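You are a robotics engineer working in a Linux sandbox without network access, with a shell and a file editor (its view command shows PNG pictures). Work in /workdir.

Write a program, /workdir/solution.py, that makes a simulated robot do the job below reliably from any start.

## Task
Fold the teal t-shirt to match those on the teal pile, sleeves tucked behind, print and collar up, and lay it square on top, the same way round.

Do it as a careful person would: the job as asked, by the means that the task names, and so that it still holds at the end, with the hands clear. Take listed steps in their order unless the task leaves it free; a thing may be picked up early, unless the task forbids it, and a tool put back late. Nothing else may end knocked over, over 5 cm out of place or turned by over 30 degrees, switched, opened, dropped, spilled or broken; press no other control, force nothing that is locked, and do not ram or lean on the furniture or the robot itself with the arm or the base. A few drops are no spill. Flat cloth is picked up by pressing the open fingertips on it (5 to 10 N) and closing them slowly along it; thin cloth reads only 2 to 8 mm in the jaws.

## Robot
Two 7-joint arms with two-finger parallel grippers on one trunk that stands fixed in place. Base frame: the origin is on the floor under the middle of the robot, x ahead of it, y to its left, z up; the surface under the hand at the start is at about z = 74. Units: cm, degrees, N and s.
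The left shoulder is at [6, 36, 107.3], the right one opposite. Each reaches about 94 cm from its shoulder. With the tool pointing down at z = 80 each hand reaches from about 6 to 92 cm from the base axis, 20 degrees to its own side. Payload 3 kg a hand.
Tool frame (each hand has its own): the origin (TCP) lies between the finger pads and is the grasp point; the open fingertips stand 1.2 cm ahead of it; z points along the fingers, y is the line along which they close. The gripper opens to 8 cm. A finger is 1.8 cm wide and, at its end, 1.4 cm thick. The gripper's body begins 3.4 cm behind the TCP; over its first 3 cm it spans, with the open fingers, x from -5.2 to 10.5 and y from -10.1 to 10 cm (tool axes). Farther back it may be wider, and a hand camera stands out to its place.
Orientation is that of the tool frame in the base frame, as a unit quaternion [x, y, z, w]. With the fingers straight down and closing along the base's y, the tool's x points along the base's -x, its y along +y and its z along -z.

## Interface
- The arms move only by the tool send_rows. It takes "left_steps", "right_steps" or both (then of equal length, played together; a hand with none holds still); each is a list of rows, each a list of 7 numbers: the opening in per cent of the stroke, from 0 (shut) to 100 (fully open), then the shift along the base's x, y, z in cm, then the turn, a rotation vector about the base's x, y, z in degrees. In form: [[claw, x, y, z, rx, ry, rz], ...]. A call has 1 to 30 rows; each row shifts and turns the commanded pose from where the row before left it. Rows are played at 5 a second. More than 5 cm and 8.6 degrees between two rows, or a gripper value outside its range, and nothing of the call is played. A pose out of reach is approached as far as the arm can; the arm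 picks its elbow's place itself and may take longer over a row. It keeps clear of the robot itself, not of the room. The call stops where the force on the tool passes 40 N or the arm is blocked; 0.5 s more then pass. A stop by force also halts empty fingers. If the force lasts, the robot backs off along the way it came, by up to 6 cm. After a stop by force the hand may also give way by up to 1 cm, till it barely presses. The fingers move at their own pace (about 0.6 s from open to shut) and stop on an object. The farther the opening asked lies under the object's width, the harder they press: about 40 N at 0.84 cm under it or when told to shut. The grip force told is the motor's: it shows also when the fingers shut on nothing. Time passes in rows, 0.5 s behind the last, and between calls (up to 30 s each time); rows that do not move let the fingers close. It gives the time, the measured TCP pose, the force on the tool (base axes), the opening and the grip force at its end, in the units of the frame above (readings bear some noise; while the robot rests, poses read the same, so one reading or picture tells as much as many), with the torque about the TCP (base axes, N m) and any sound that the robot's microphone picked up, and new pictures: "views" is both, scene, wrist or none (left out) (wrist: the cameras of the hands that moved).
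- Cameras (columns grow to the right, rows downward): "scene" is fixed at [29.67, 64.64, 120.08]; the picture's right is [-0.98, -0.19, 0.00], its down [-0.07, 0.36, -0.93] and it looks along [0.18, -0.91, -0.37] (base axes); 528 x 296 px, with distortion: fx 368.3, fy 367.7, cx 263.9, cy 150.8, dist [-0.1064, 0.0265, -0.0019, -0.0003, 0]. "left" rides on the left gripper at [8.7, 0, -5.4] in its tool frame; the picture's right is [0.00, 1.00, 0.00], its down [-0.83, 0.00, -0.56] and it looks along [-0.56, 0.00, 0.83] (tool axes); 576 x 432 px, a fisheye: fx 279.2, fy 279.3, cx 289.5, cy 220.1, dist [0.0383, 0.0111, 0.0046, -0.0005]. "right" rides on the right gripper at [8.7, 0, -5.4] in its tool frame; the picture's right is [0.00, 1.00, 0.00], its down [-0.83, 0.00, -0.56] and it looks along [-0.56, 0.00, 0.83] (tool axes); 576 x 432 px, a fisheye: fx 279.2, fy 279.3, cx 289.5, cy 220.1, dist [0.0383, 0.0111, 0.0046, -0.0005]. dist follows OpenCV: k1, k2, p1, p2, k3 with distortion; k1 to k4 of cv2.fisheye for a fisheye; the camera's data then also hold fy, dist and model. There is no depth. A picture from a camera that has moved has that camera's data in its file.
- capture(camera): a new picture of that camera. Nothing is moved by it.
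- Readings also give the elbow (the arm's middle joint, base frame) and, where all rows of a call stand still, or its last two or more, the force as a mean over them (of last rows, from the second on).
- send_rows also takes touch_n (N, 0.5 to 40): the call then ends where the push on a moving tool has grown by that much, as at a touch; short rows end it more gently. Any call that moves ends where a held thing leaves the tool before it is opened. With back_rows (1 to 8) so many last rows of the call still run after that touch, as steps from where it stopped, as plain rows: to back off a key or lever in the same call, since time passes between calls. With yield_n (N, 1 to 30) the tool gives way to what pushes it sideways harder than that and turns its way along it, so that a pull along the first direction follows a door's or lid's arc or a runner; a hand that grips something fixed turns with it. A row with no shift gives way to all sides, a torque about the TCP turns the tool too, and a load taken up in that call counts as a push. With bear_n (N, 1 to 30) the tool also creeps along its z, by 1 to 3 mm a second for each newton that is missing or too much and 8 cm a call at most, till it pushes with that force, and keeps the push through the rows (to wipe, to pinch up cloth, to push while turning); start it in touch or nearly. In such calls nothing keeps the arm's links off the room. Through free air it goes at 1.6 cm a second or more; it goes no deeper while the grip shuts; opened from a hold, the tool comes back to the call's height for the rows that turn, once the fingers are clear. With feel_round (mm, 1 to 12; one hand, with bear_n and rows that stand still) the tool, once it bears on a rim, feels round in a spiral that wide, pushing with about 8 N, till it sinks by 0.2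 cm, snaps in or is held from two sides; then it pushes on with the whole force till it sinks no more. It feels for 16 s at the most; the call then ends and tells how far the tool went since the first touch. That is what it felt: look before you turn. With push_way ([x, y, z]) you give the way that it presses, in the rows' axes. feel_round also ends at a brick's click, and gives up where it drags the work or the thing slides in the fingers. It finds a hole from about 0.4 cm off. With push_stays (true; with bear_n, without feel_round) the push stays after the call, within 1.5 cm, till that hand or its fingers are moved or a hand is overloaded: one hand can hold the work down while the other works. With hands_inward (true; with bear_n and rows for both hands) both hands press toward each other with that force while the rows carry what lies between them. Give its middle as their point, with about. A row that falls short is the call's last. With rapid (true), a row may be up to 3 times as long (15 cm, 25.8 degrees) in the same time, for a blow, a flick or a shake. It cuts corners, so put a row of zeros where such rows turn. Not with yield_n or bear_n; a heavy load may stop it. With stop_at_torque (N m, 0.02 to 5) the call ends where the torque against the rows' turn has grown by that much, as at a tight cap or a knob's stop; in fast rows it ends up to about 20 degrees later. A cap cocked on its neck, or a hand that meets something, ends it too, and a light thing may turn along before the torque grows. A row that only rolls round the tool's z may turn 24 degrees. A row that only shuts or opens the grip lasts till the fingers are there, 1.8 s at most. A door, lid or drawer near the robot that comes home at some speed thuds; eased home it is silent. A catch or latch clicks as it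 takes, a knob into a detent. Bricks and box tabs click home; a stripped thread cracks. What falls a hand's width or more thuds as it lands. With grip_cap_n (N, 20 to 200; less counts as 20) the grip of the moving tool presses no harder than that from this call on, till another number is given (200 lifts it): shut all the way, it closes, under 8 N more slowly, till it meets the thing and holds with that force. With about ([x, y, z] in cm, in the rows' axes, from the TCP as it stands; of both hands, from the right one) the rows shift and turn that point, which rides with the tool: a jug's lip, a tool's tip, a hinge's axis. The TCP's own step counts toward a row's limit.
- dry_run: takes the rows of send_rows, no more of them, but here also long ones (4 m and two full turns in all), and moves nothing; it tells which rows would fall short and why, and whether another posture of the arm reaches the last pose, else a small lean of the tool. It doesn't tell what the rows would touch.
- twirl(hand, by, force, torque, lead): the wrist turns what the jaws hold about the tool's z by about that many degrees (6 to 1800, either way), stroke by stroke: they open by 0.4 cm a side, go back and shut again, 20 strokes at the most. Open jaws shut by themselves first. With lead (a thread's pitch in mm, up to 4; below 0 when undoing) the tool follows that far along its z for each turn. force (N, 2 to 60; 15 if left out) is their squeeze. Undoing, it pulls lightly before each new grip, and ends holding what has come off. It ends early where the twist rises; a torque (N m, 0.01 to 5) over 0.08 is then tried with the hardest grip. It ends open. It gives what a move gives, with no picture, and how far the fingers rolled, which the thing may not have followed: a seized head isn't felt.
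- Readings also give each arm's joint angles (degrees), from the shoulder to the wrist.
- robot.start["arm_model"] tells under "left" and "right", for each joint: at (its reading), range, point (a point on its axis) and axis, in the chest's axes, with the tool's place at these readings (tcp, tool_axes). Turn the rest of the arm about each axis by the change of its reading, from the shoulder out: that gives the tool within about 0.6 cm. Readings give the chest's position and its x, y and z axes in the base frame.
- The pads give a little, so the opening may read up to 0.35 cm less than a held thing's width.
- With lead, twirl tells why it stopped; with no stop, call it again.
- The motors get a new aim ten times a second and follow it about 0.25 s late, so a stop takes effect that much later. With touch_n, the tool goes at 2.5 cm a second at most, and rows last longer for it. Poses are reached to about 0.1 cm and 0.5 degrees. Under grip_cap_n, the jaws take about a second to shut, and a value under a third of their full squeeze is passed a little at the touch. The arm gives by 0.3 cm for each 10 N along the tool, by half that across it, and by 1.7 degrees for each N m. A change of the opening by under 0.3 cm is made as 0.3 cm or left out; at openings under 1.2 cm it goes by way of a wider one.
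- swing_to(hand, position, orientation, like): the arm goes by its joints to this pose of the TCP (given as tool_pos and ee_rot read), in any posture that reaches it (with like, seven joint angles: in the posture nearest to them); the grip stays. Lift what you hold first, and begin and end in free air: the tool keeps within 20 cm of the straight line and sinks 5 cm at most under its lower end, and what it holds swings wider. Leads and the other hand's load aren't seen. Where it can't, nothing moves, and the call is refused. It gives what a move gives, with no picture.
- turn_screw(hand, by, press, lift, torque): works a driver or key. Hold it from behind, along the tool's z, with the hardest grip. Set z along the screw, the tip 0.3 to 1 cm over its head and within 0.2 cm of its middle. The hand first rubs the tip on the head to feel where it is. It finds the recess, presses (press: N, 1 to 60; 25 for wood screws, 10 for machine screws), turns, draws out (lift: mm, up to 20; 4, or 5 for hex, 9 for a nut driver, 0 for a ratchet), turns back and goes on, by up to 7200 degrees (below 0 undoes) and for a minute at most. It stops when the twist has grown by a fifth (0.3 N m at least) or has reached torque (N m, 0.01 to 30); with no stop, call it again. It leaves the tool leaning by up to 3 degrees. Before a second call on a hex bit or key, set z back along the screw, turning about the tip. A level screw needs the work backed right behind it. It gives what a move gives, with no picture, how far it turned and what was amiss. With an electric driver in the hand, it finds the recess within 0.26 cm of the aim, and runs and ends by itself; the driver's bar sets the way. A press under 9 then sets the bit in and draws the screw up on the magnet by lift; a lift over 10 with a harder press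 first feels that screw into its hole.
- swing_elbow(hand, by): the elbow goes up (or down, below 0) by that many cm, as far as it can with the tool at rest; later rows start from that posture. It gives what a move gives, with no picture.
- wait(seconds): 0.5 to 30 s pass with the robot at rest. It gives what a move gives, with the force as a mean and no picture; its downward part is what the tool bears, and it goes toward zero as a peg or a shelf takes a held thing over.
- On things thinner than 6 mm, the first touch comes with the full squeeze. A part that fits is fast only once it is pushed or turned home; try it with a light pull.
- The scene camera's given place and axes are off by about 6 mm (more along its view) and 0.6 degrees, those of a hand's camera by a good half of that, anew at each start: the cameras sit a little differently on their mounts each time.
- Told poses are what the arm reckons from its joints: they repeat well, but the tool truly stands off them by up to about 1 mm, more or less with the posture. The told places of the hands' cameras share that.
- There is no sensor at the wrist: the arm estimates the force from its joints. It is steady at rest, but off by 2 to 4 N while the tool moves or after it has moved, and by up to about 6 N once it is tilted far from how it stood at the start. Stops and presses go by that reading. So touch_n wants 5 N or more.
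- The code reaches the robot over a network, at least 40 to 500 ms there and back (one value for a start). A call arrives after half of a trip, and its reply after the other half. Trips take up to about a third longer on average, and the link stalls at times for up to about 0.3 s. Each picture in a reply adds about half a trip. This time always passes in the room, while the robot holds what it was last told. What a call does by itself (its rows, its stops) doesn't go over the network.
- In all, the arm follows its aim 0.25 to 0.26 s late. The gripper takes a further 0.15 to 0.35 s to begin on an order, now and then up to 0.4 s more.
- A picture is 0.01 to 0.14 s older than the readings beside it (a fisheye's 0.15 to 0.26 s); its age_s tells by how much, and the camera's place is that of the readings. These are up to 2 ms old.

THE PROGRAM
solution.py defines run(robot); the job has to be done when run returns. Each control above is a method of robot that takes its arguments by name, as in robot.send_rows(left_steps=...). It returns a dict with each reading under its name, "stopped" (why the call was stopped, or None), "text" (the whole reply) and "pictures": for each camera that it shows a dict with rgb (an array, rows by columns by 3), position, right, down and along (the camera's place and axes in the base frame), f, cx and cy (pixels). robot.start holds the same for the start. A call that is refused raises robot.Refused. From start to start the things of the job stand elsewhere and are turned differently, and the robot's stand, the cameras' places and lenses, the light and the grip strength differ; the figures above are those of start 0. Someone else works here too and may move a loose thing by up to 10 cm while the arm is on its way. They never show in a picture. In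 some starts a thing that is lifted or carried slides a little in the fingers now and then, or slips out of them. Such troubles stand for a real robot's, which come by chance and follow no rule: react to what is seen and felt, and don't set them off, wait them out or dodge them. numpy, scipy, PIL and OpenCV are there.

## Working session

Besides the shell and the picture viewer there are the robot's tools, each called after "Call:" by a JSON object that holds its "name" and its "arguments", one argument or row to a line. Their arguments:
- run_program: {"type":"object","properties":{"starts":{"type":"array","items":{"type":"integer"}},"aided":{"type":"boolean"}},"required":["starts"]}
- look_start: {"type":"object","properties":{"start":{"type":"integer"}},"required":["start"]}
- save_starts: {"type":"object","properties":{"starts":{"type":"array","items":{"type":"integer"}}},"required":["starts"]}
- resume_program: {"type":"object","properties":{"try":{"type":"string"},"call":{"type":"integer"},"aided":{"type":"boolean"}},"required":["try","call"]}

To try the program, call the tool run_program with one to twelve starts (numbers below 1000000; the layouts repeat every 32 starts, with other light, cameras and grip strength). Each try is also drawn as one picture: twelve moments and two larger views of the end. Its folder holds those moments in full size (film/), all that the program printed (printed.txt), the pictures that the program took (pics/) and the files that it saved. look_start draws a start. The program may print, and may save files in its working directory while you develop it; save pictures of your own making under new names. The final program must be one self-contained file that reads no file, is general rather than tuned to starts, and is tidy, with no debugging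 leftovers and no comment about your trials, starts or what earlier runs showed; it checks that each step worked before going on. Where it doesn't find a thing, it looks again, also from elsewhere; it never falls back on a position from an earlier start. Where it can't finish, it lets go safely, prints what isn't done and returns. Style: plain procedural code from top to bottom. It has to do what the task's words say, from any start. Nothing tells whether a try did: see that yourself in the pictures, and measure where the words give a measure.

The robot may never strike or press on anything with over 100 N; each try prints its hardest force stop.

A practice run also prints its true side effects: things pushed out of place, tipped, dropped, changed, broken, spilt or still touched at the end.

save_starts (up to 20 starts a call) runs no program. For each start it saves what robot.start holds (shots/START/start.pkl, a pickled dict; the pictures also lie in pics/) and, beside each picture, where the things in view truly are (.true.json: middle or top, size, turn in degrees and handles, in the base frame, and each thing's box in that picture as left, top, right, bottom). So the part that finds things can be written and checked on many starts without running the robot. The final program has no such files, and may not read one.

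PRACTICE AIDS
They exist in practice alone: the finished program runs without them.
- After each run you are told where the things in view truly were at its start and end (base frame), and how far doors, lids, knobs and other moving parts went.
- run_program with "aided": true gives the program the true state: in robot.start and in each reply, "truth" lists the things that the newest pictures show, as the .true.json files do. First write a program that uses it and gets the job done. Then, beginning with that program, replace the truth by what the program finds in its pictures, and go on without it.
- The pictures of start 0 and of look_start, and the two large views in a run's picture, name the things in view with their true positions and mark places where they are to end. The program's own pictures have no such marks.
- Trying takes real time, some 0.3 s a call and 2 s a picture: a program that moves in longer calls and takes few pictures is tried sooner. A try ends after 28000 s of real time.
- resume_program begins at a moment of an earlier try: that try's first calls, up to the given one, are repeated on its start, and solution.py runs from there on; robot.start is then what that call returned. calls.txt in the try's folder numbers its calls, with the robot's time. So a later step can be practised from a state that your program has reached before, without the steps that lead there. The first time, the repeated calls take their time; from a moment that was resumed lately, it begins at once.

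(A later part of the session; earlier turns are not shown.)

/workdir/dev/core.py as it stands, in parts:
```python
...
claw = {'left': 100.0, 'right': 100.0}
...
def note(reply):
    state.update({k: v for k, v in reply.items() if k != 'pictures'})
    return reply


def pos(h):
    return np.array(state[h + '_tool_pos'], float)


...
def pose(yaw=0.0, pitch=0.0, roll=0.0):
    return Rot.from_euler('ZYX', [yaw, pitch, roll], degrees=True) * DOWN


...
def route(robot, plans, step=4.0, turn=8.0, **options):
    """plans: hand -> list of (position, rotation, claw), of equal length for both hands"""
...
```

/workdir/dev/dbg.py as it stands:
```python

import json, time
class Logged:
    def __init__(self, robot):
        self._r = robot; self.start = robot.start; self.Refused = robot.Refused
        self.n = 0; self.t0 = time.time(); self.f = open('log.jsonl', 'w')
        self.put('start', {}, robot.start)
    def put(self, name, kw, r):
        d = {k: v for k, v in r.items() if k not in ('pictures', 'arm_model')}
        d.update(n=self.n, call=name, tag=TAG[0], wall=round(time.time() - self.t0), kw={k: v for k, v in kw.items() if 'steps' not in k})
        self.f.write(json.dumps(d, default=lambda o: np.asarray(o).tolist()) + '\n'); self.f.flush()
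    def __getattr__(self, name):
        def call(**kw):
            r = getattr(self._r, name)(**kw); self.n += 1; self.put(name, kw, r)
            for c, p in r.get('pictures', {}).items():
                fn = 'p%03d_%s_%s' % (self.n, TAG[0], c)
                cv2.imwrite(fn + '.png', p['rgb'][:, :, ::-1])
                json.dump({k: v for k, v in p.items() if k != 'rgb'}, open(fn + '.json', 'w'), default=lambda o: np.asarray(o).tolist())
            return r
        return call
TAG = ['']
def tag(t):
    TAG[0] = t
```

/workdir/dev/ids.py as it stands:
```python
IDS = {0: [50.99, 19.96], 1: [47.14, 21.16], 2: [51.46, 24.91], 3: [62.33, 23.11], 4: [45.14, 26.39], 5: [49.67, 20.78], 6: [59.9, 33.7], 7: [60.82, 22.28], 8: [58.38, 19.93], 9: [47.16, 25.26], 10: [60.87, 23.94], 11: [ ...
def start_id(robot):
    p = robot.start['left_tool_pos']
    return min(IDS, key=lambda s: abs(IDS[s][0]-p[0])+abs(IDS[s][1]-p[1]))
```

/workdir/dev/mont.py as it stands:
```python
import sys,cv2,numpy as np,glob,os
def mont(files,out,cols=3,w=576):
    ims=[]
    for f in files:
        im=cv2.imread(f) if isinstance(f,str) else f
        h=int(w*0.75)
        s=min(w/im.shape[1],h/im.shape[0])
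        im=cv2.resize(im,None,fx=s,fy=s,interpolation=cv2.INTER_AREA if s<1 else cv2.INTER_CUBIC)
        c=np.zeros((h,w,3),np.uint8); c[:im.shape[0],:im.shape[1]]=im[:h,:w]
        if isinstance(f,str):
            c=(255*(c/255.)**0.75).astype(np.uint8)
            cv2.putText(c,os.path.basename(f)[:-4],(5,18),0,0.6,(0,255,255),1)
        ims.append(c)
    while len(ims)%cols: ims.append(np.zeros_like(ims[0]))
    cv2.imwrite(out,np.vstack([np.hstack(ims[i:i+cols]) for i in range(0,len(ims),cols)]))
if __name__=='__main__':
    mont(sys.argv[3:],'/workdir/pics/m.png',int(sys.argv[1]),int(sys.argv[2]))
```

View /workdir/pics/m.png

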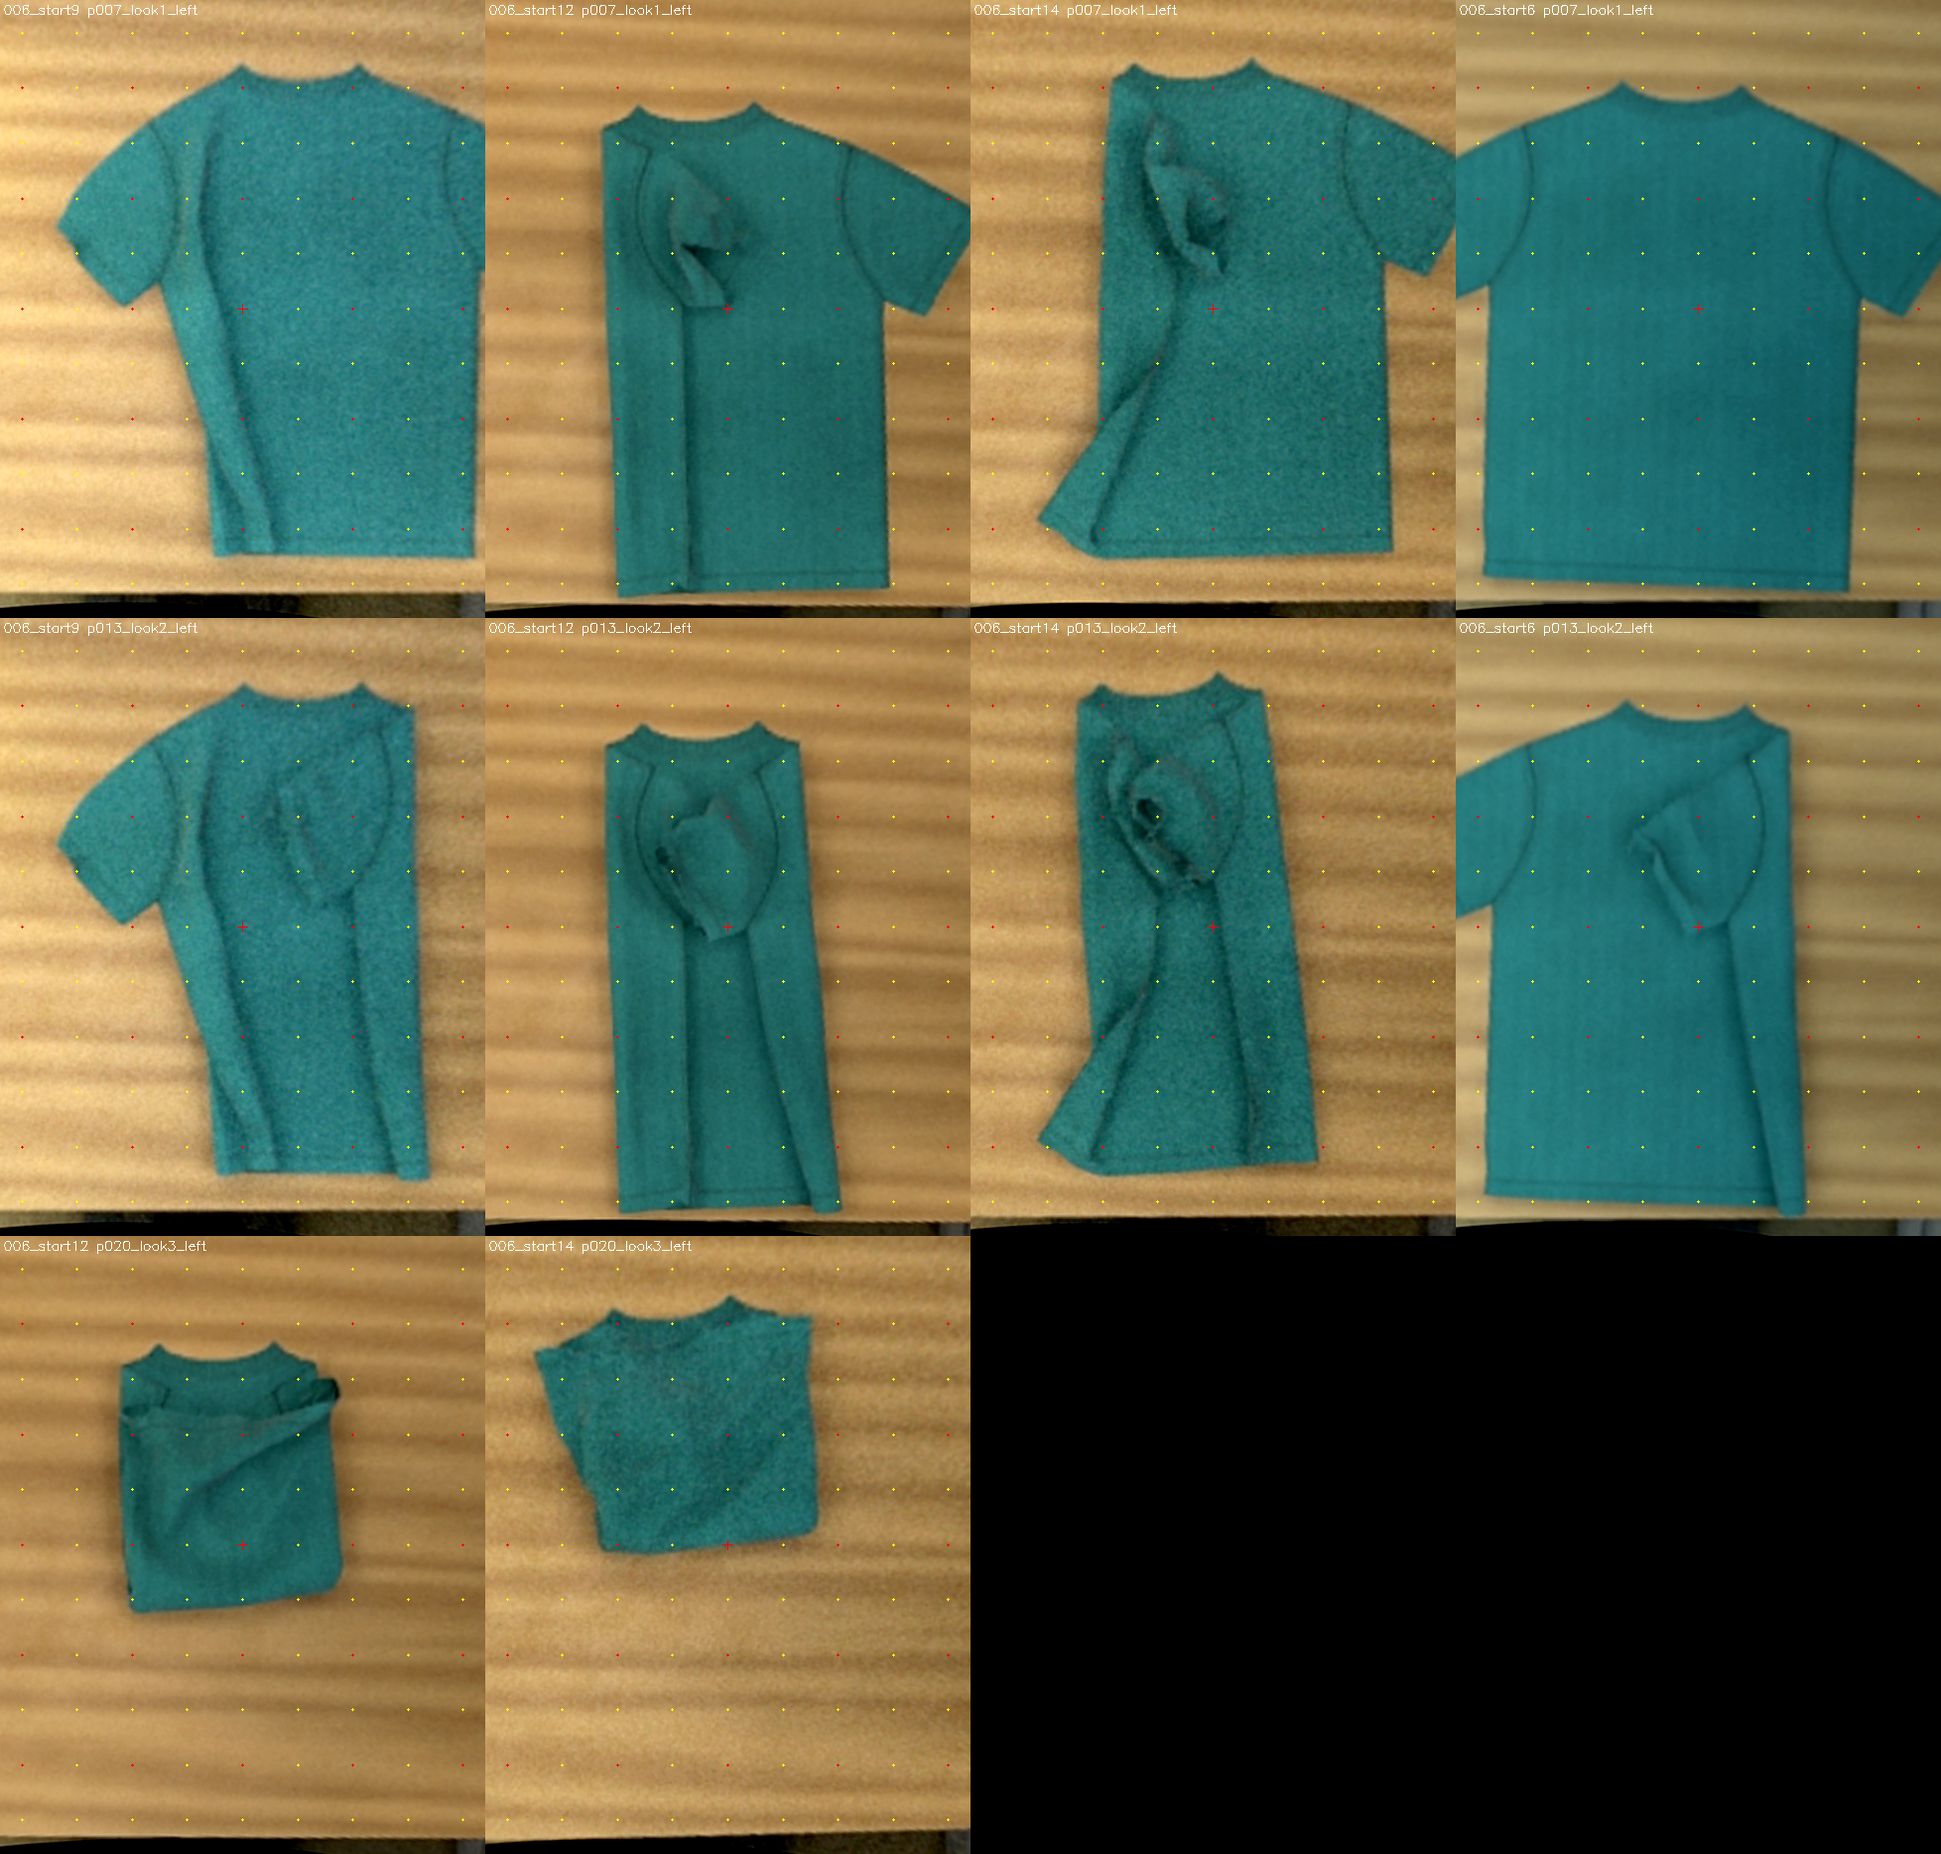

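```bash
cd /workdir/runs; cat > ../dev/crop.py <<'EOF'
import sys,cv2,numpy as np,os
ims=[]
for f in sys.argv[2:]:
    im=cv2.imread(f)[190:400,160:420].astype('f4'); im=np.clip((im/np.percentile(im,97))**0.7*230,0,255).astype('u1')
    im=cv2.resize(im,None,fx=1.5,fy=1.5,interpolation=cv2.INTER_CUBIC)
    cv2.putText(im,f.split('/')[0][4:]+' '+os.path.basename(f)[:-4],(3,14),0,0.5,(0,255,255),1); ims.append(im)
cols=int(sys.argv[1])
while len(ims)%cols: ims.append(np.zeros_like(ims[0]))
cv2.imwrite('/workdir/pics/m.png',np.vstack([np.hstack(ims[i:i+cols]) for i in range(0,len(ims),cols)]))
EOF
python3 ../dev/crop.py 4 006_start{9,12,14,6}/p00[39]_side*.png; cat > ../dev/lg.py <<'EOF'
import sys,json
for l in open(sys.argv[1]+'/log.jsonl'):
    d=json.loads(l)
    print(d['n'],d['tag'],d['call'][:5],d.get('time_s'),'w%d'%d['wall'],*[f"| {d.get(h+'_tool_pos')} {d.get(h+'_grip_width')} E{[round(x) for x in d.get(h+'_elbow',[])]} q{[round(x) for x in d.get(h+'_joint angles',[])]}" for h in ('left','right') if h+'_tool_pos' in d], d.get('stopped') or '', *[x for x in d.get('text','').split('\n') if 'short' in x or 'leant' in x])
EOF
python3 ../dev/lg.py 006_start12
```

```text
0  start 0.0 w0 | [49.44, 24.58, 97.85] 8.0 E[9, 35, 140] q[9, -9, 6, 144, 1, 45, 14] | [65.74, -22.84, 105.4] 8.0 E[20, -33, 137] q[8, 12, 5, 106, -1, 62, 13] 
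1 start send_ 2.1 w3 | [49.99, 13.96, 121.02] 8.0 E[10, 33, 140] q[13, -7, 11, 104, 5, 92, 24] | [47.93, -29.98, 115.92] 8.0 E[4, -36, 140] q[5, -18, 2, 123, 2, 85, 7] 
2 side1 send_ 7.5 w7 | [56.78, 29.33, 76.03] 2.99 E[29, 34, 131] q[6, 30, 1, 133, -2, 18, 10] | [26.83, 19.94, 76.01] 3.03 E[22, -15, 126] q[47, 41, 22, 113, -28, 31, 87] 
3 side1 send_ 11.1 w25 | [56.78, 27.98, 75.47] 0.18 E[29, 33, 130] q[7, 31, 1, 132, -2, 17, 12] | [26.89, 18.68, 75.47] 0.35 E[22, -15, 126] q[46, 41, 21, 116, -29, 29, 87] 
4 side1 send_ 16.2 w59 | [57.29, 2.17, 76.57] 0.18 E[29, 23, 126] q[28, 40, 5, 111, -6, 30, 39] | [27.07, 8.52, 76.38] 0.34 E[21, -19, 131] q[41, 30, 20, 135, -30, 19, 85] 
5 side1 send_ 19.8 w73 | [57.4, -0.31, 79.55] 2.38 E[28, 23, 127] q[30, 38, 6, 108, -6, 35, 40] | [27.14, 5.97, 79.35] 2.39 E[20, -22, 134] q[36, 22, 23, 141, -26, 20, 81] 
6 side1 send_ 22.6 w76 | [52.75, 24.19, 98.66] 8.0 E[11, 35, 139] q[14, -5, 0, 138, 0, 47, 16] | [31.21, 2.48, 92.32] 7.97 E[10, -29, 139] q[24, -1, 33, 144, 1, 36, 55] 
7 look1 send_ 25.7 w80 | [49.92, 13.89, 120.96] 8.0 E[10, 34, 140] q[18, -6, 6, 104, 4, 92, 24] | [48.01, -29.93, 116.02] 7.97 E[4, -36, 140] q[7, -18, 1, 123, 2, 85, 7] 
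8 side2 send_ 30.1 w84 | [27.67, -11.3, 75.94] 2.96 E[21, 18, 130] q[46, 32, 16, 130, -23, 21, 83] | [58.37, -19.2, 75.98] 3.06 E[29, -30, 129] q[14, 33, 4, 125, -6, 22, 20] 
9 side2 send_ 33.8 w105 | [27.68, -9.96, 75.47] 0.0 E[21, 18, 130] q[46, 32, 15, 132, -24, 18, 83] | [58.41, -17.85, 75.45] 0.25 E[30, -29, 129] q[15, 35, 4, 123, -6, 22, 22] 
10 side2 send_ 39.0 w135 | [27.28, -0.08, 76.56] 0.0 E[19, 22, 134] q[42, 22, 12, 149, -26, 11, 80] | [57.47, 7.93, 76.53] 0.25 E[29, -19, 122] q[35, 48, 6, 95, -8, 38, 44] 
11 side2 send_ 42.3 w147 | [27.21, 2.45, 79.54] 2.41 E[17, 25, 136] q[36, 14, 18, 155, -20, 13, 74] | [57.41, 10.44, 79.46] 2.44 E[29, -18, 123] q[36, 47, 7, 91, -8, 43, 45] 
12 side2 send_ 45.4 w148 | [31.1, 5.94, 92.56] 8.0 E[5, 33, 140] q[29, -13, 23, 157, 9, 36, 45] | [54.04, -14.12, 98.5] 8.0 E[15, -32, 138] q[20, 3, 5, 129, 0, 48, 23] 
13 look2 send_ 48.1 w151 | [50.01, 14.03, 120.97] 8.0 E[10, 34, 140] q[18, -7, 6, 104, 5, 91, 24] | [48.03, -30.0, 116.03] 8.0 E[4, -37, 140] q[12, -18, -4, 123, 0, 85, 8] 
14 half send_ 53.9 w155 | [24.95, 10.71, 76.7] 2.95 E[21, 26, 135] q[18, 21, 40, 168, 39, -14, -70] | [25.85, -4.68, 76.61] 2.98 E[17, -21, 134] q[43, 20, 22, 157, 49, -4, -80] 
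15 half send_ 57.5 w174 | [26.2, 10.79, 76.09] 0.2 E[21, 26, 134] q[19, 22, 37, 166, 38, -14, -72] | [27.11, -4.64, 75.79] 0.3 E[18, -21, 134] q[42, 22, 21, 156, 48, -4, -80]  the left forearm leant on something, up to 17 N
16 half send_ 61.4 w190 | [44.56, 11.89, 90.27] 0.2 E[13, 32, 139] q[2, 0, 30, 149, 14, 27, -68] | [45.5, -3.34, 90.24] 0.29 E[15, -27, 137] q[48, 8, -9, 138, 15, 30, -67]  the left forearm leant on something, up to 17 N
17 half send_ 65.5 w207 | [62.39, 13.05, 77.88] 0.2 E[31, 32, 127] q[4, 38, 17, 115, -6, 25, -64] | [63.47, -2.43, 77.95] 0.29 E[29, -20, 124] q[38, 44, -8, 101, 24, 34, -82] 
18 half send_ 69.1 w224 | [64.36, 13.2, 81.83] 2.79 E[31, 32, 129] q[3, 35, 18, 112, -5, 31, -65] | [65.44, -2.26, 81.88] 2.79 E[28, -21, 126] q[37, 42, -9, 98, 21, 39, -80] 
19 half send_ 72.7 w228 | [50.56, 29.19, 105.91] 8.0 E[5, 33, 140] q[-11, -17, 17, 139, 15, 57, -90] | [51.57, -18.44, 106.0] 8.0 E[9, -37, 140] q[37, -11, -17, 133, 5, 55, -77] 
20 look3 send_ 76.2 w232 | [50.0, 13.91, 121.01] 8.0 E[9, 32, 140] q[-16, -8, 38, 104, 9, 92, 21] | [47.95, -30.03, 115.97] 8.0 E[4, -38, 140] q[19, -18, -10, 123, -2, 85, 10] 
21 carry send_ 80.7 w235 | [44.9, 36.01, 112.01] 8.0 E[1, 32, 139] q[-24, -25, 8, 139, 36, 81, -29] | [45.05, 3.87, 77.49] 6.01 E[23, -20, 130] q[43, 32, 3, 124, -3, 24, -46] 
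22 carry send_ 82.4 w242 | [44.92, 36.01, 112.0] 8.0 E[1, 32, 139] q[-24, -25, 8, 139, 36, 81, -29] | [45.06, 3.86, 76.31] 6.01 E[24, -19, 129] q[43, 34, 2, 123, -3, 23, -46] 
23 carry send_ 86.2 w263 | [44.9, 36.01, 112.01] 8.0 E[1, 32, 139] q[-24, -25, 8, 139, 36, 81, -29] | [47.63, 4.13, 75.63] 0.75 E[25, -19, 128] q[42, 37, 2, 119, -4, 24, -47] 
24 carry send_ 89.4 w282 | [44.92, 36.01, 112.0] 8.0 E[1, 32, 139] q[-24, -25, 8, 139, 36, 81, -29] | [51.71, 4.19, 91.46] 0.34 E[21, -24, 134] q[37, 22, 4, 114, -2, 45, -50] 
25 carry send_ 92.1 w296 | [44.92, 36.0, 112.01] 8.0 E[1, 33, 139] q[-24, -25, 8, 139, 36, 81, -29] | [63.79, 5.04, 99.72] 0.34 E[26, -23, 130] q[33, 32, 4, 83, -2, 64, -56] 
26 carry captu None w299 
27 carry send_ 99.4 w328 | [44.93, 36.02, 112.0] 8.0 E[1, 33, 139] q[-24, -25, 8, 139, 36, 81, -29] | [60.17, -36.87, 103.27] 0.33 E[15, -36, 139] q[20, 1, -21, 123, 1, 56, 77] 
28 carry send_ 103.9 w349 | [49.95, 1.98, 103.95] 8.0 E[17, 30, 138] q[2, 8, 39, 114, -13, 67, -42] | [60.15, -36.85, 103.28] 0.33 E[15, -36, 139] q[20, 1, -21, 123, 1, 56, 77] 
29 carry send_ 107.8 w369 | [49.94, 1.98, 103.94] 8.0 E[17, 30, 138] q[2, 8, 39, 114, -13, 67, -42] | [46.36, -39.38, 92.54] 0.34 E[9, -39, 140] q[22, -11, -28, 154, -9, 36, 80] 
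30 carry captu None w373 
31 carry send_ 111.8 w394 | [49.94, 1.99, 103.94] 8.0 E[17, 30, 138] q[2, 8, 39, 114, -13, 67, -42] | [36.73, -41.26, 80.76] 0.34 E[16, -36, 138] q[21, 3, -28, 171, 10, 7, 62] 
32 carry captu None w398 
33 carry send_ 119.0 w430 | [49.87, 1.97, 103.95] 8.0 E[17, 30, 138] q[2, 8, 39, 114, -13, 67, -42] | [32.76, -42.09, 88.66] 4.04 E[3, -7, 123] q[112, 64, -103, 172, 73, 66, 19] 
34 carry captu None w431 
35 carry send_ 125.4 w439 | [50.01, 13.97, 121.01] 8.0 E[10, 32, 140] q[-6, -8, 29, 104, 7, 92, 22] | [48.66, -39.03, 108.08] 8.0 E[12, -20, 135] q[98, 33, -110, 124, 20, 88, -36] 
```

View /workdir/pics/m.png

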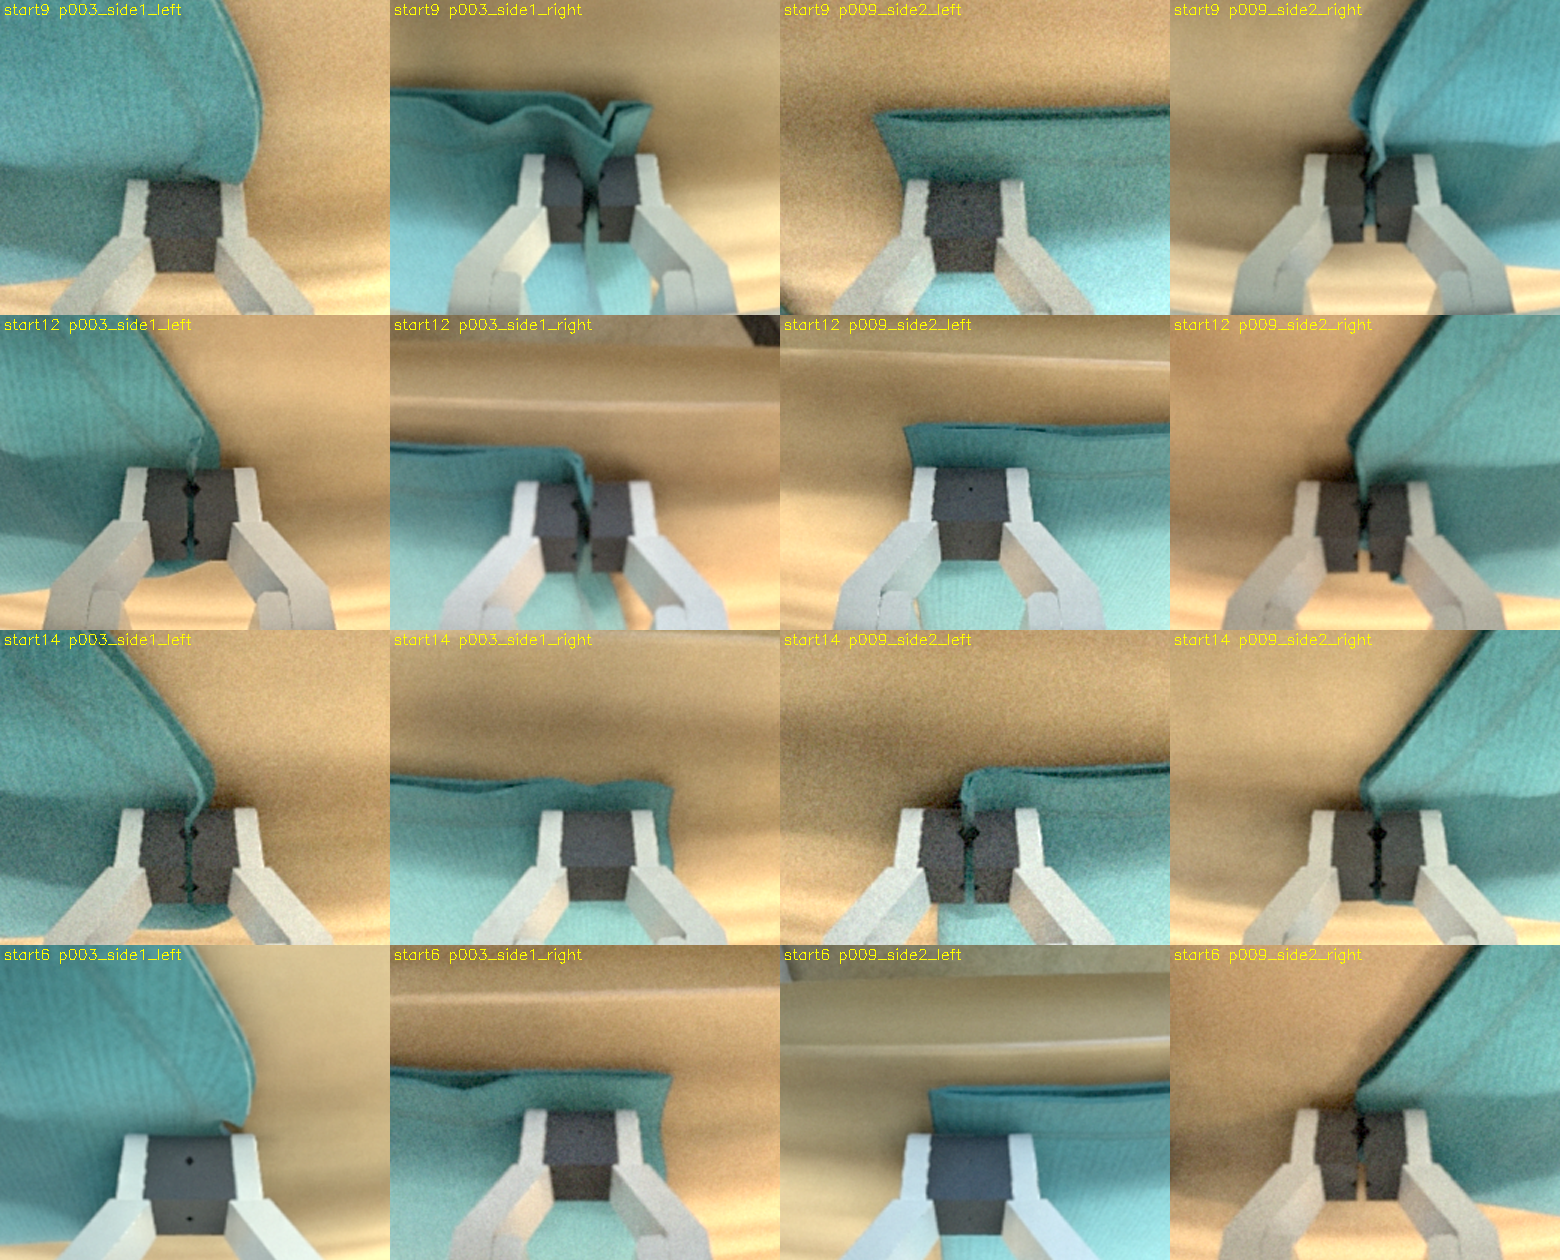

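```bash
cd /workdir/dev; cat > e5.py <<'EOF'
def run(robot):
    robot = Logged(robot)
    note(robot.start)
    tag('a')
    robot.capture(camera='scene')
    print(note(robot.wait(seconds=1))['text'])
    claw['right'] = 40
    route(robot, {'right': [(pos('right') + [0, 0, 10], None, 100), (np.array([45., -25, 100]), pose(45), 100), (np.array([58., -8, 100]), pose(150, -35), 100)]}, views='both')
    print(note(robot.wait(seconds=1))['text'])
    route(robot, {'right': [(np.array([62., -8, 104]), pose(150, -55), 100)]}, views='both')
EOF
cat core.py dbg.py ids.py e5.py > ../solution.py; python3 - <<'EOF'
import json
for l in open('/workdir/runs/006_start12/log.jsonl'):
    d=json.loads(l)
    if d['n'] in (14,15,16,17): print(d['text'],'\n')
EOF
```

```text
time_s: 53.9
left_tool_pos: [24.95, 10.71, 76.7]
left_ee_rot: [0.683, 0.727, -0.048, 0.052]
left_wrist_force: [-0.8, -0.6, 2.7]
left_wrist_torque: [0.07, -0.13, 0.04]
left_grip_width: 2.95
left_grip_force: 0.0
left_joint angles: [18.5, 20.7, 39.8, 167.8, 39.4, -14.2, -70.0]
left_elbow: [20.51, 25.61, 134.59]
right_tool_pos: [25.85, -4.68, 76.61]
right_ee_rot: [0.727, -0.683, -0.05, -0.046]
right_wrist_force: [0.0, 0.3, -1.6]
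right_wrist_torque: [0.17, -0.1, 0.12]
right_grip_width: 2.98
right_grip_force: 0.1
right_joint angles: [43.3, 20.0, 21.7, 157.4, 49.3, -4.3, -79.6]
right_elbow: [17.0, -21.39, 134.4]
left joints allow a turn about the tool's z of: [240.0, 0.0]
right joints allow a turn about the tool's z of: [0.0, -230.0]
chest position: [-0.03, 0.01, 107.29]
chest axes: [[1.0, 0.0, 0.0002], [0.0, 1.0, 0.0], [-0.0002, 0.0, 1.0]] 

time_s: 57.5
left_tool_pos: [26.2, 10.79, 76.09]
left_ee_rot: [0.684, 0.727, -0.048, 0.05]
left_wrist_force: [-3.0, 0.6, 6.7]
left_mean force: [-3.22, 0.81, 6.34]
left_wrist_torque: [-0.23, -0.16, 0.06]
left_grip_width: 0.2
left_grip_force: 15.2
left_joint angles: [19.1, 22.0, 36.7, 166.2, 38.4, -13.7, -71.6]
left_elbow: [21.4, 25.5, 134.09]
right_tool_pos: [27.11, -4.64, 75.79]
right_ee_rot: [0.726, -0.684, -0.051, -0.044]
right_wrist_force: [-3.1, -1.4, 6.9]
right_mean force: [-2.63, -1.13, 5.93]
right_wrist_torque: [0.09, 0.04, -0.09]
right_grip_width: 0.3
right_grip_force: 10.5
right_joint angles: [42.0, 22.2, 20.8, 155.7, 47.9, -4.4, -80.5]
right_elbow: [18.22, -21.11, 133.7]
left joints allow a turn about the tool's z of: [240.0, 0.0]
right joints allow a turn about the tool's z of: [0.0, -230.0]
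the left forearm leant on something, up to 17 N
chest position: [-0.02, 0.01, 107.29]
chest axes: [[1.0, 0.0, 0.0001], [0.0, 1.0, 0.0], [-0.0001, 0.0, 1.0]] 

time_s: 61.4
left_tool_pos: [44.56, 11.89, 90.27]
left_ee_rot: [0.684, 0.727, -0.048, 0.05]
left_wrist_force: [-2.7, -0.4, 1.6]
left_wrist_torque: [-0.02, -0.24, 0.08]
left_grip_width: 0.2
left_grip_force: 15.5
left_joint angles: [1.8, 0.2, 29.7, 148.7, 14.4, 27.4, -67.7]
left_elbow: [13.1, 31.7, 138.89]
right_tool_pos: [45.5, -3.34, 90.24]
right_ee_rot: [0.727, -0.684, -0.05, -0.048]
right_wrist_force: [-0.8, -0.1, -1.7]
right_wrist_torque: [0.02, -0.05, -0.09]
right_grip_width: 0.29
right_grip_force: 9.7
right_joint angles: [48.4, 8.2, -9.3, 137.7, 15.4, 30.3, -67.3]
right_elbow: [15.4, -27.49, 137.39]
left joints allow a turn about the tool's z of: [140.0, -180.0]
right joints allow a turn about the tool's z of: [190.0, -140.0]
the left forearm leant on something, up to 17 N
chest position: [-0.03, -0.0, 107.29]
chest axes: [[1.0, 0.0, 0.0002], [0.0, 1.0, 0.0001], [-0.0002, -0.0001, 1.0]] 

time_s: 65.5
left_tool_pos: [62.39, 13.05, 77.88]
left_ee_rot: [0.683, 0.727, -0.048, 0.051]
left_wrist_force: [-1.8, 1.4, 0.3]
left_wrist_torque: [-0.21, -0.25, 0.08]
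left_grip_width: 0.2
left_grip_force: 15.5
left_joint angles: [4.0, 38.0, 16.6, 115.1, -6.0, 25.3, -64.2]
left_elbow: [31.39, 31.8, 127.41]
right_tool_pos: [63.47, -2.43, 77.95]
right_ee_rot: [0.727, -0.683, -0.049, -0.051]
right_wrist_force: [-1.4, -0.7, -0.1]
right_wrist_torque: [0.12, 0.02, -0.07]
right_grip_width: 0.29
right_grip_force: 9.7
right_joint angles: [37.5, 43.8, -8.4, 101.0, 23.6, 33.6, -81.5]
right_elbow: [28.7, -20.1, 124.5]
left joints allow a turn about the tool's z of: [180.0, -30.0]
right joints allow a turn about the tool's z of: [70.0, -170.0]
chest position: [-0.03, -0.0, 107.29]
chest axes: [[1.0, 0.0, 0.0002], [0.0, 1.0, 0.0], [-0.0002, 0.0, 1.0]] 
```

Call:
{"name": "resume_program", "arguments": {
  "try": "006_start12",
  "call": 15
}}

```text
start 12: the program ran to its end; ended at 70 s after 5 calls; force stops 0; side effects: band tee is still touched; picture: runs/007_start12/film.png
truly, at the start (base frame, cm): teal band t-shirt middle [48.7, 5.1, 74.2], its own corners (two of the hem, then the upper outer ends) [[26.1, -12.2, 74.2], [25.1, 21.1, 74.2], [59.4, 30.7, 74.3], [60.9, -19.7, 74.3]], the middle of its top edge [69.0, 5.7, 74.2], 100% lying open; cleaning caddy middle [45.5, 49.0, 75.3], turned -90.0 degrees; folded teal t-shirt middle [43.9, -39.9, 77.1], turned -79.0 degrees; folded teal t-shirt middle [45.0, -38.6, 75.0], turned -82.0 degrees
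truly, at the end (base frame, cm): teal band t-shirt middle [47.8, 4.4, 74.7], its own corners (two of the hem, then the upper outer ends) [[25.6, -4.8, 75.0], [25.4, 6.6, 75.3], [56.0, 2.6, 75.6], [58.5, 9.1, 76.7]], the middle of its top edge [68.1, 5.6, 74.2], 56% lying open; cleaning caddy middle [45.5, 49.0, 75.3], turned -90.0 degrees
time_s: 60.0
left_tool_pos: [26.19, 10.78, 76.09]
left_ee_rot: [0.684, 0.726, -0.049, 0.049]
left_wrist_force: [-3.0, 0.6, 6.7]
left_mean force: [-3.04, 0.62, 6.69]
left_wrist_torque: [-0.22, -0.17, 0.05]
left_grip_width: 0.2
left_grip_force: 16.1
left_joint angles: [19.1, 22.0, 36.7, 166.2, 38.4, -13.7, -71.6]
left_elbow: [21.39, 25.52, 134.11]
right_tool_pos: [27.11, -4.66, 75.81]
right_ee_rot: [0.726, -0.684, -0.051, -0.044]
right_wrist_force: [-2.9, -1.3, 6.5]
right_mean force: [-2.97, -1.24, 6.54]
right_wrist_torque: [0.09, 0.04, -0.09]
right_grip_width: 0.3
right_grip_force: 9.8
right_joint angles: [42.1, 22.2, 20.7, 155.7, 47.9, -4.4, -80.4]
right_elbow: [18.19, -21.1, 133.68]
the left forearm leant on something, up to 17 N
chest position: [-0.02, 0.01, 107.29]
chest axes: [[1.0, 0.0, 0.0001], [0.0, 1.0, 0.0], [-0.0001, 0.0, 1.0]]
time_s: 68.1
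left_tool_pos: [26.28, 10.67, 76.1]
left_ee_rot: [0.684, 0.726, -0.048, 0.05]
left_wrist_force: [-2.4, 1.4, 3.5]
left_mean force: [-2.41, 1.37, 3.46]
left_wrist_torque: [-0.23, -0.15, 0.1]
left_grip_width: 0.2
left_grip_force: 15.0
left_joint angles: [19.2, 22.0, 36.6, 166.0, 38.5, -13.6, -71.6]
left_elbow: [21.42, 25.4, 134.12]
right_tool_pos: [58.11, -7.85, 99.83]
right_ee_rot: [0.921, -0.247, -0.292, -0.079]
right_wrist_force: [-0.4, 0.8, -2.0]
right_mean force: [-0.44, 0.84, -1.98]
right_wrist_torque: [0.01, -0.08, -0.03]
right_grip_width: 8.0
right_grip_force: 0.0
right_joint angles: [33.8, 26.1, -16.7, 94.0, 32.3, 87.8, -142.1]
right_elbow: [24.77, -26.29, 132.18]
chest position: [-0.01, 0.01, 107.29]
chest axes: [[1.0, 0.0, 0.0], [0.0, 1.0, 0.0], [0.0, 0.0, 1.0]]
```

```bash
cd /workdir/runs/007_start12; python3 /workdir/dev/mont.py 2 800 p0*.png; python3 ../../dev/lg.py .
```

```text
0  start 57.5 w0 | [26.2, 10.78, 76.09] 0.2 E[21, 26, 134] q[19, 22, 37, 166, 38, -14, -72] | [27.11, -4.66, 75.8] 0.3 E[18, -21, 134] q[42, 22, 21, 156, 48, -4, -80]  the left forearm leant on something, up to 17 N
1 a captu None w3 
2 a wait 60.0 w10 | [26.19, 10.78, 76.09] 0.2 E[21, 26, 134] q[19, 22, 37, 166, 38, -14, -72] | [27.11, -4.66, 75.81] 0.3 E[18, -21, 134] q[42, 22, 21, 156, 48, -4, -80]  the left forearm leant on something, up to 17 N
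3 a send_ 66.0 w33 | [26.28, 10.68, 76.1] 0.2 E[21, 25, 134] q[19, 22, 37, 166, 38, -14, -72] | [58.08, -7.81, 99.87] 8.0 E[25, -26, 132] q[34, 26, -17, 94, 32, 88, -142]  the left forearm leant on something, up to 17 N
4 a wait 68.1 w40 | [26.28, 10.67, 76.1] 0.2 E[21, 25, 134] q[19, 22, 37, 166, 38, -14, -72] | [58.11, -7.85, 99.83] 8.0 E[25, -26, 132] q[34, 26, -17, 94, 32, 88, -142] 
5 a send_ 69.7 w47 | [26.29, 10.66, 76.09] 0.2 E[21, 25, 134] q[19, 22, 37, 166, 38, -14, -72] | [61.98, -7.99, 103.94] 8.0 E[32, -28, 125] q[21, 43, -12, 66, 44, 115, -138] 
```

View /workdir/pics/m.png

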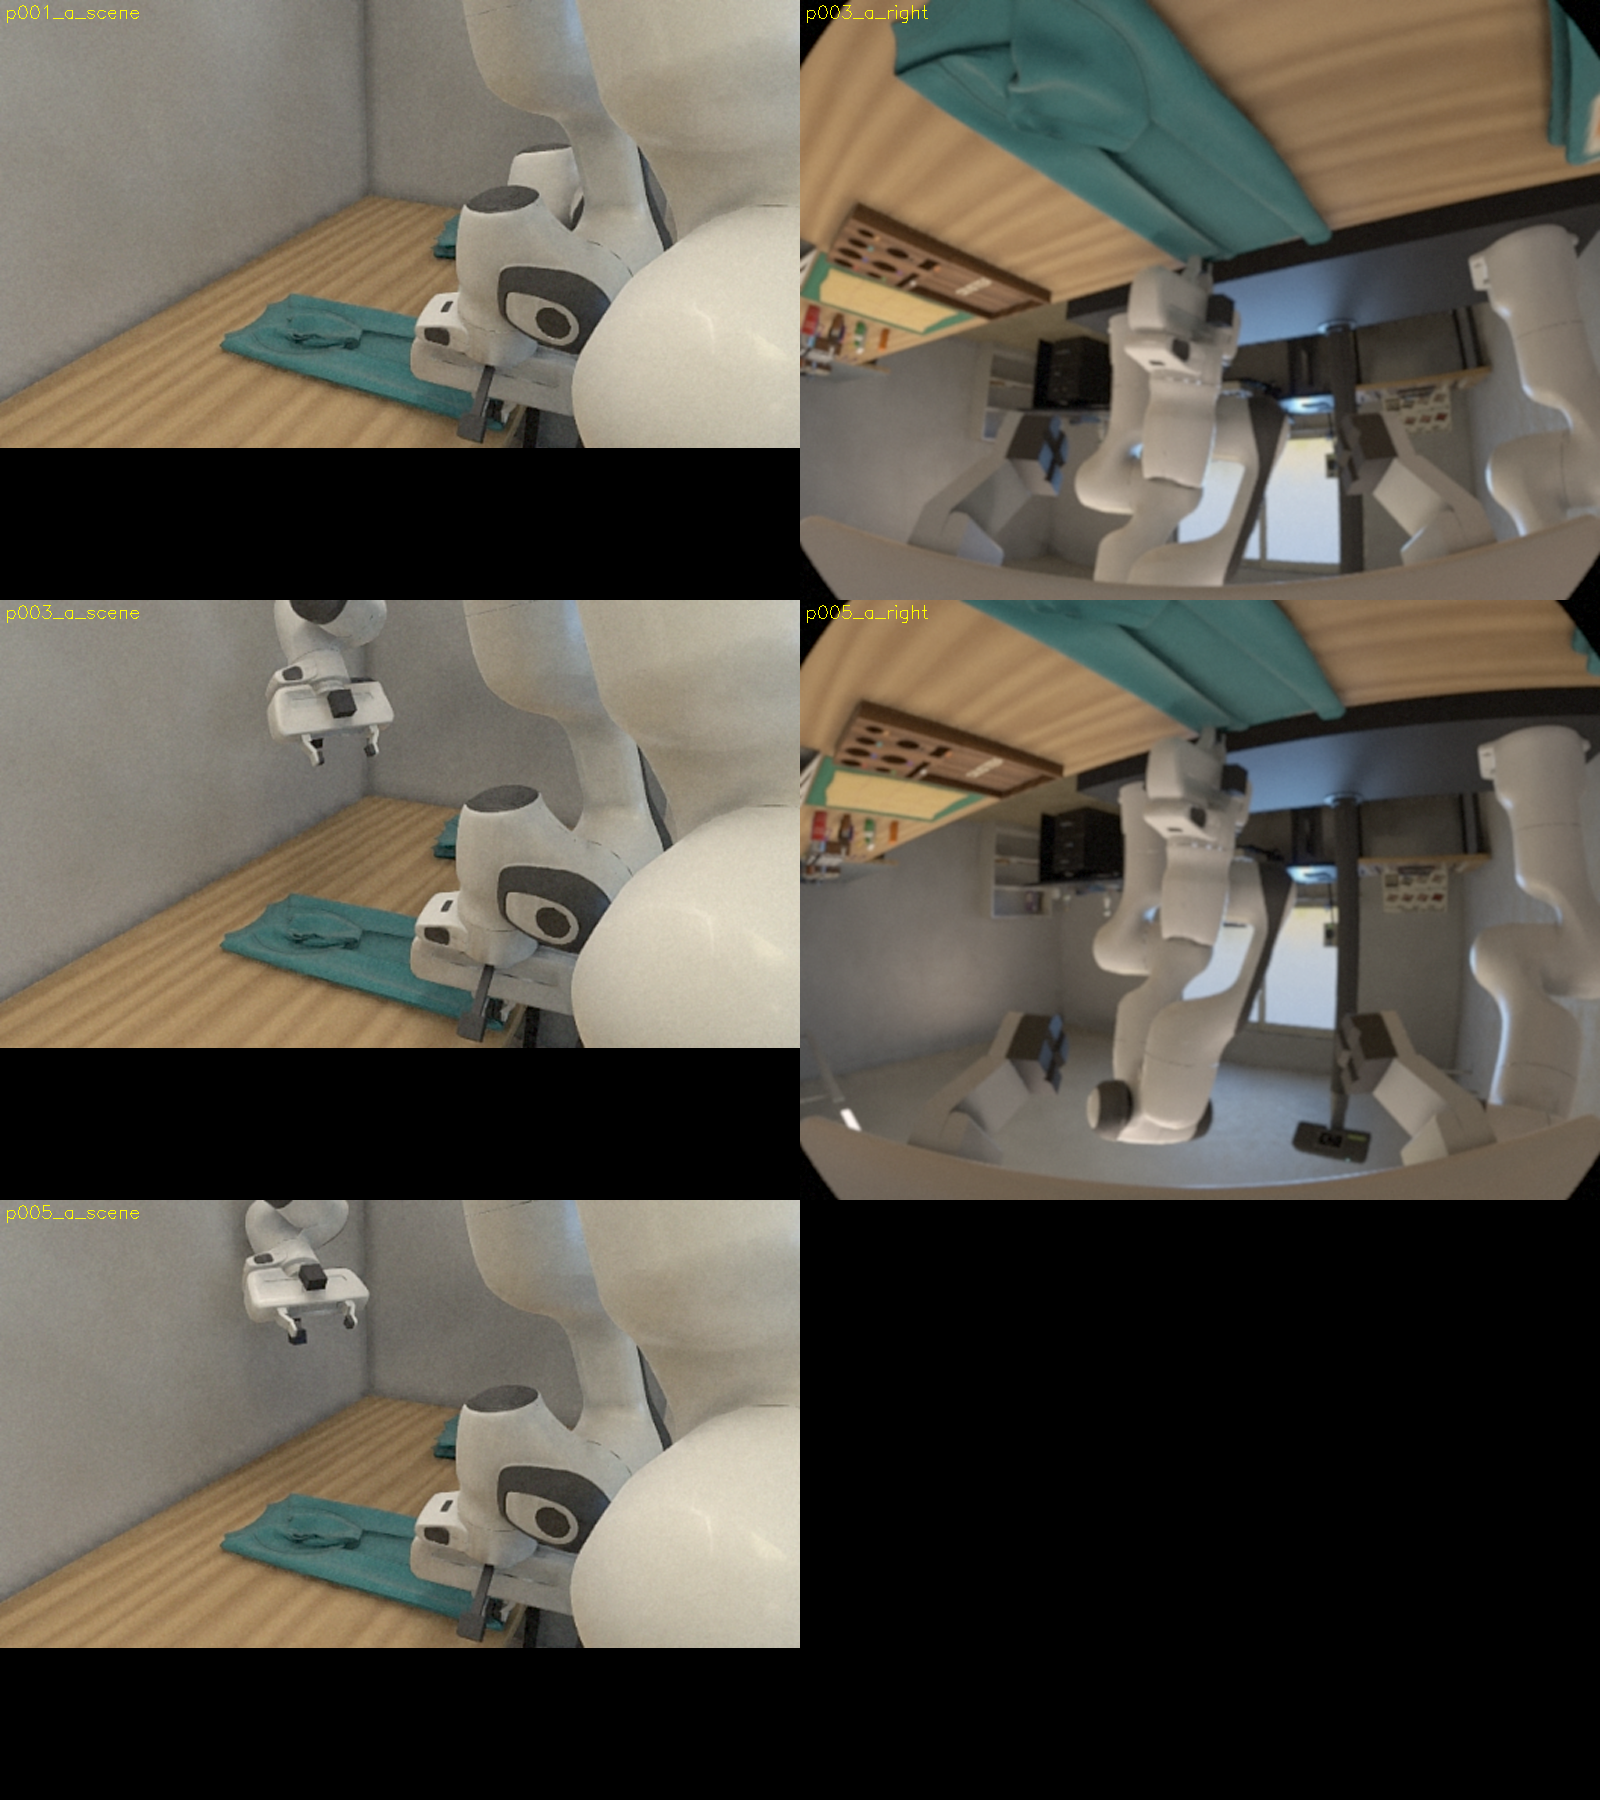

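```bash
cd /workdir/dev; cat > kin.py <<'EOF'
import numpy as np
from scipy.spatial.transform import Rotation as Rot
DH=[(0,33.3,0),(0,0,-90),(0,31.6,90),(8.25,0,90),(-8.25,38.4,-90),(0,0,90),(8.8,0,90)]
def T(a,d,al,th):
    al,th=np.radians([al,th]); ca,sa,c,s=np.cos(al),np.sin(al),np.cos(th),np.sin(th)
    return np.array([[c,-s,0,a],[s*ca,c*ca,-sa,-d*sa],[s*sa,c*sa,ca,d*ca],[0,0,0,1]])
def panda(h,q):
    s=-1 if h=='left' else 1
    return [s*q[0],q[1],s*q[2],-q[3],s*q[4],q[5]+90,45+s*q[6]]
def frames(h,q):
    M=np.eye(4); M[:3,3]=[6,36 if h=='left' else -36,74]; out=[]
    for (a,d,al),th in zip(DH,panda(h,q)):
        M=M@T(a,d,al,th); out.append(M)
    out.append(M@T(0,20.7,0,-45+180))
    return out
SP={0:[(0,-8,0,5.5),(0,-3,0,6),(0,0,-12,6),(0,0,-17,6)],
1:[(0,0,3,5.8),(0,0,8,5.5),(0,-12,0,5.8),(0,-17,0,5.8)],
2:[(0,0,-6,5.5),(0,0,-10,6),(8,6,0,5.5),(8,2,0,5.5)],
3:[(0,0,2,5.5),(0,0,6,5.5),(-8,9.5,0,5.8),(-8,6,0,5.5)],
4:[(0,3,0,5),(0,8.2,0,5),(0,0,-22,5.7),(0,5.2,-18,4.3),(0,8,-14,3.2),(0,8.5,-11,3.2),(0,9,-8,3.2),(0,9.5,-5,3.4),(0,-0.9,0,5)],
5:[(8.7,3.7,0,4.6),(8.7,0,0,4.6),(8.7,-1.5,0,4.6),(4.4,0,0,4.7)],
6:[(0,0,7,4.5),(2,4,8,2.6),(4,2,8,2.6),(4,6,8.5,2.2),(6,4,8.5,2.2)],
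7:[(0,y,z,3.0) for y in (-7.3,-3.6,0,3.6,7.3) for z in (-6.4,-8.5)]+[(8.7,0,-5.4,2.6),(5,0,-9,1.5)]}
def spheres(h,q):
    F=frames(h,q); P=[];R=[];L=[]
    for i,l in SP.items():
        for s in l: P.append((F[i]@[*s[:3],1])[:3]); R.append(s[3]); L.append(i+1)
    return np.array(P),np.array(R),np.array(L)
def clear(ql,qr):
    a,ra,la=spheres('left',ql); b,rb,lb=spheres('right',qr)
    D=np.linalg.norm(a[:,None]-b[None],axis=2)-ra[:,None]-rb[None]
    i,j=np.unravel_index(D.argmin(),D.shape)
    return round(D[i,j],1),int(la[i]),int(lb[j]),'ymin %.0f'%(b[:,1]-rb).min(),'xmax %.0f'%max((a[:,0]+ra).max(),(b[:,0]+rb).max())
if __name__=='__main__':
    for h,q in (('left',[19.1,22.0,36.7,166.2,38.4,-13.7,-71.6]),('right',[42.0,22.2,20.8,155.7,47.9,-4.4,-80.5]),('left',[13.9,-10.3,5.5,133.8,1.3,56.6,18.7])):
        F=frames(h,q); print(F[7][:3,3].round(1),Rot.from_matrix(F[7][:3,:3]).as_quat().round(3),F[3][:3,3].round(1),F[4][:3,3].round(1),F[4][:3,1].round(2))
    print(clear([19.1,22.0,36.7,166.2,38.4,-13.7,-71.6],[42.0,22.2,20.8,155.7,47.9,-4.4,-80.5]))
    print(clear([39.3,16.5,5.2,110.6,-3.4,63.3,46.0],[-79.0,36.7,101.4,147.6,-33.7,48.8,50.6]))
EOF
python3 kin.py
```

```text
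[-4.1 21.9 97. ] [-0.408 -0.352  0.43   0.724] [ 21.4  25.5 134.1] [17.6 15.9 96.2] [ 0.26  0.96 -0.13]
[ -2.5 -13.5  90.3] [ 0.512 -0.412 -0.454  0.601] [ 18.2 -21.1 133.6] [18.8 -9.4 96.1] [-0.22  0.97  0.13]
[ 58.1  17.6 109.9] [-0.001  0.98  -0.065  0.189] [  8.2  34.6 139.9] [ 42.8  22.8 125.5] [ 0.32  0.95 -0.  ]
(np.float64(6.6), 5, 5, 'ymin -47', 'xmax 31')
(np.float64(-3.7), 8, 8, 'ymin -62', 'xmax 57')
```

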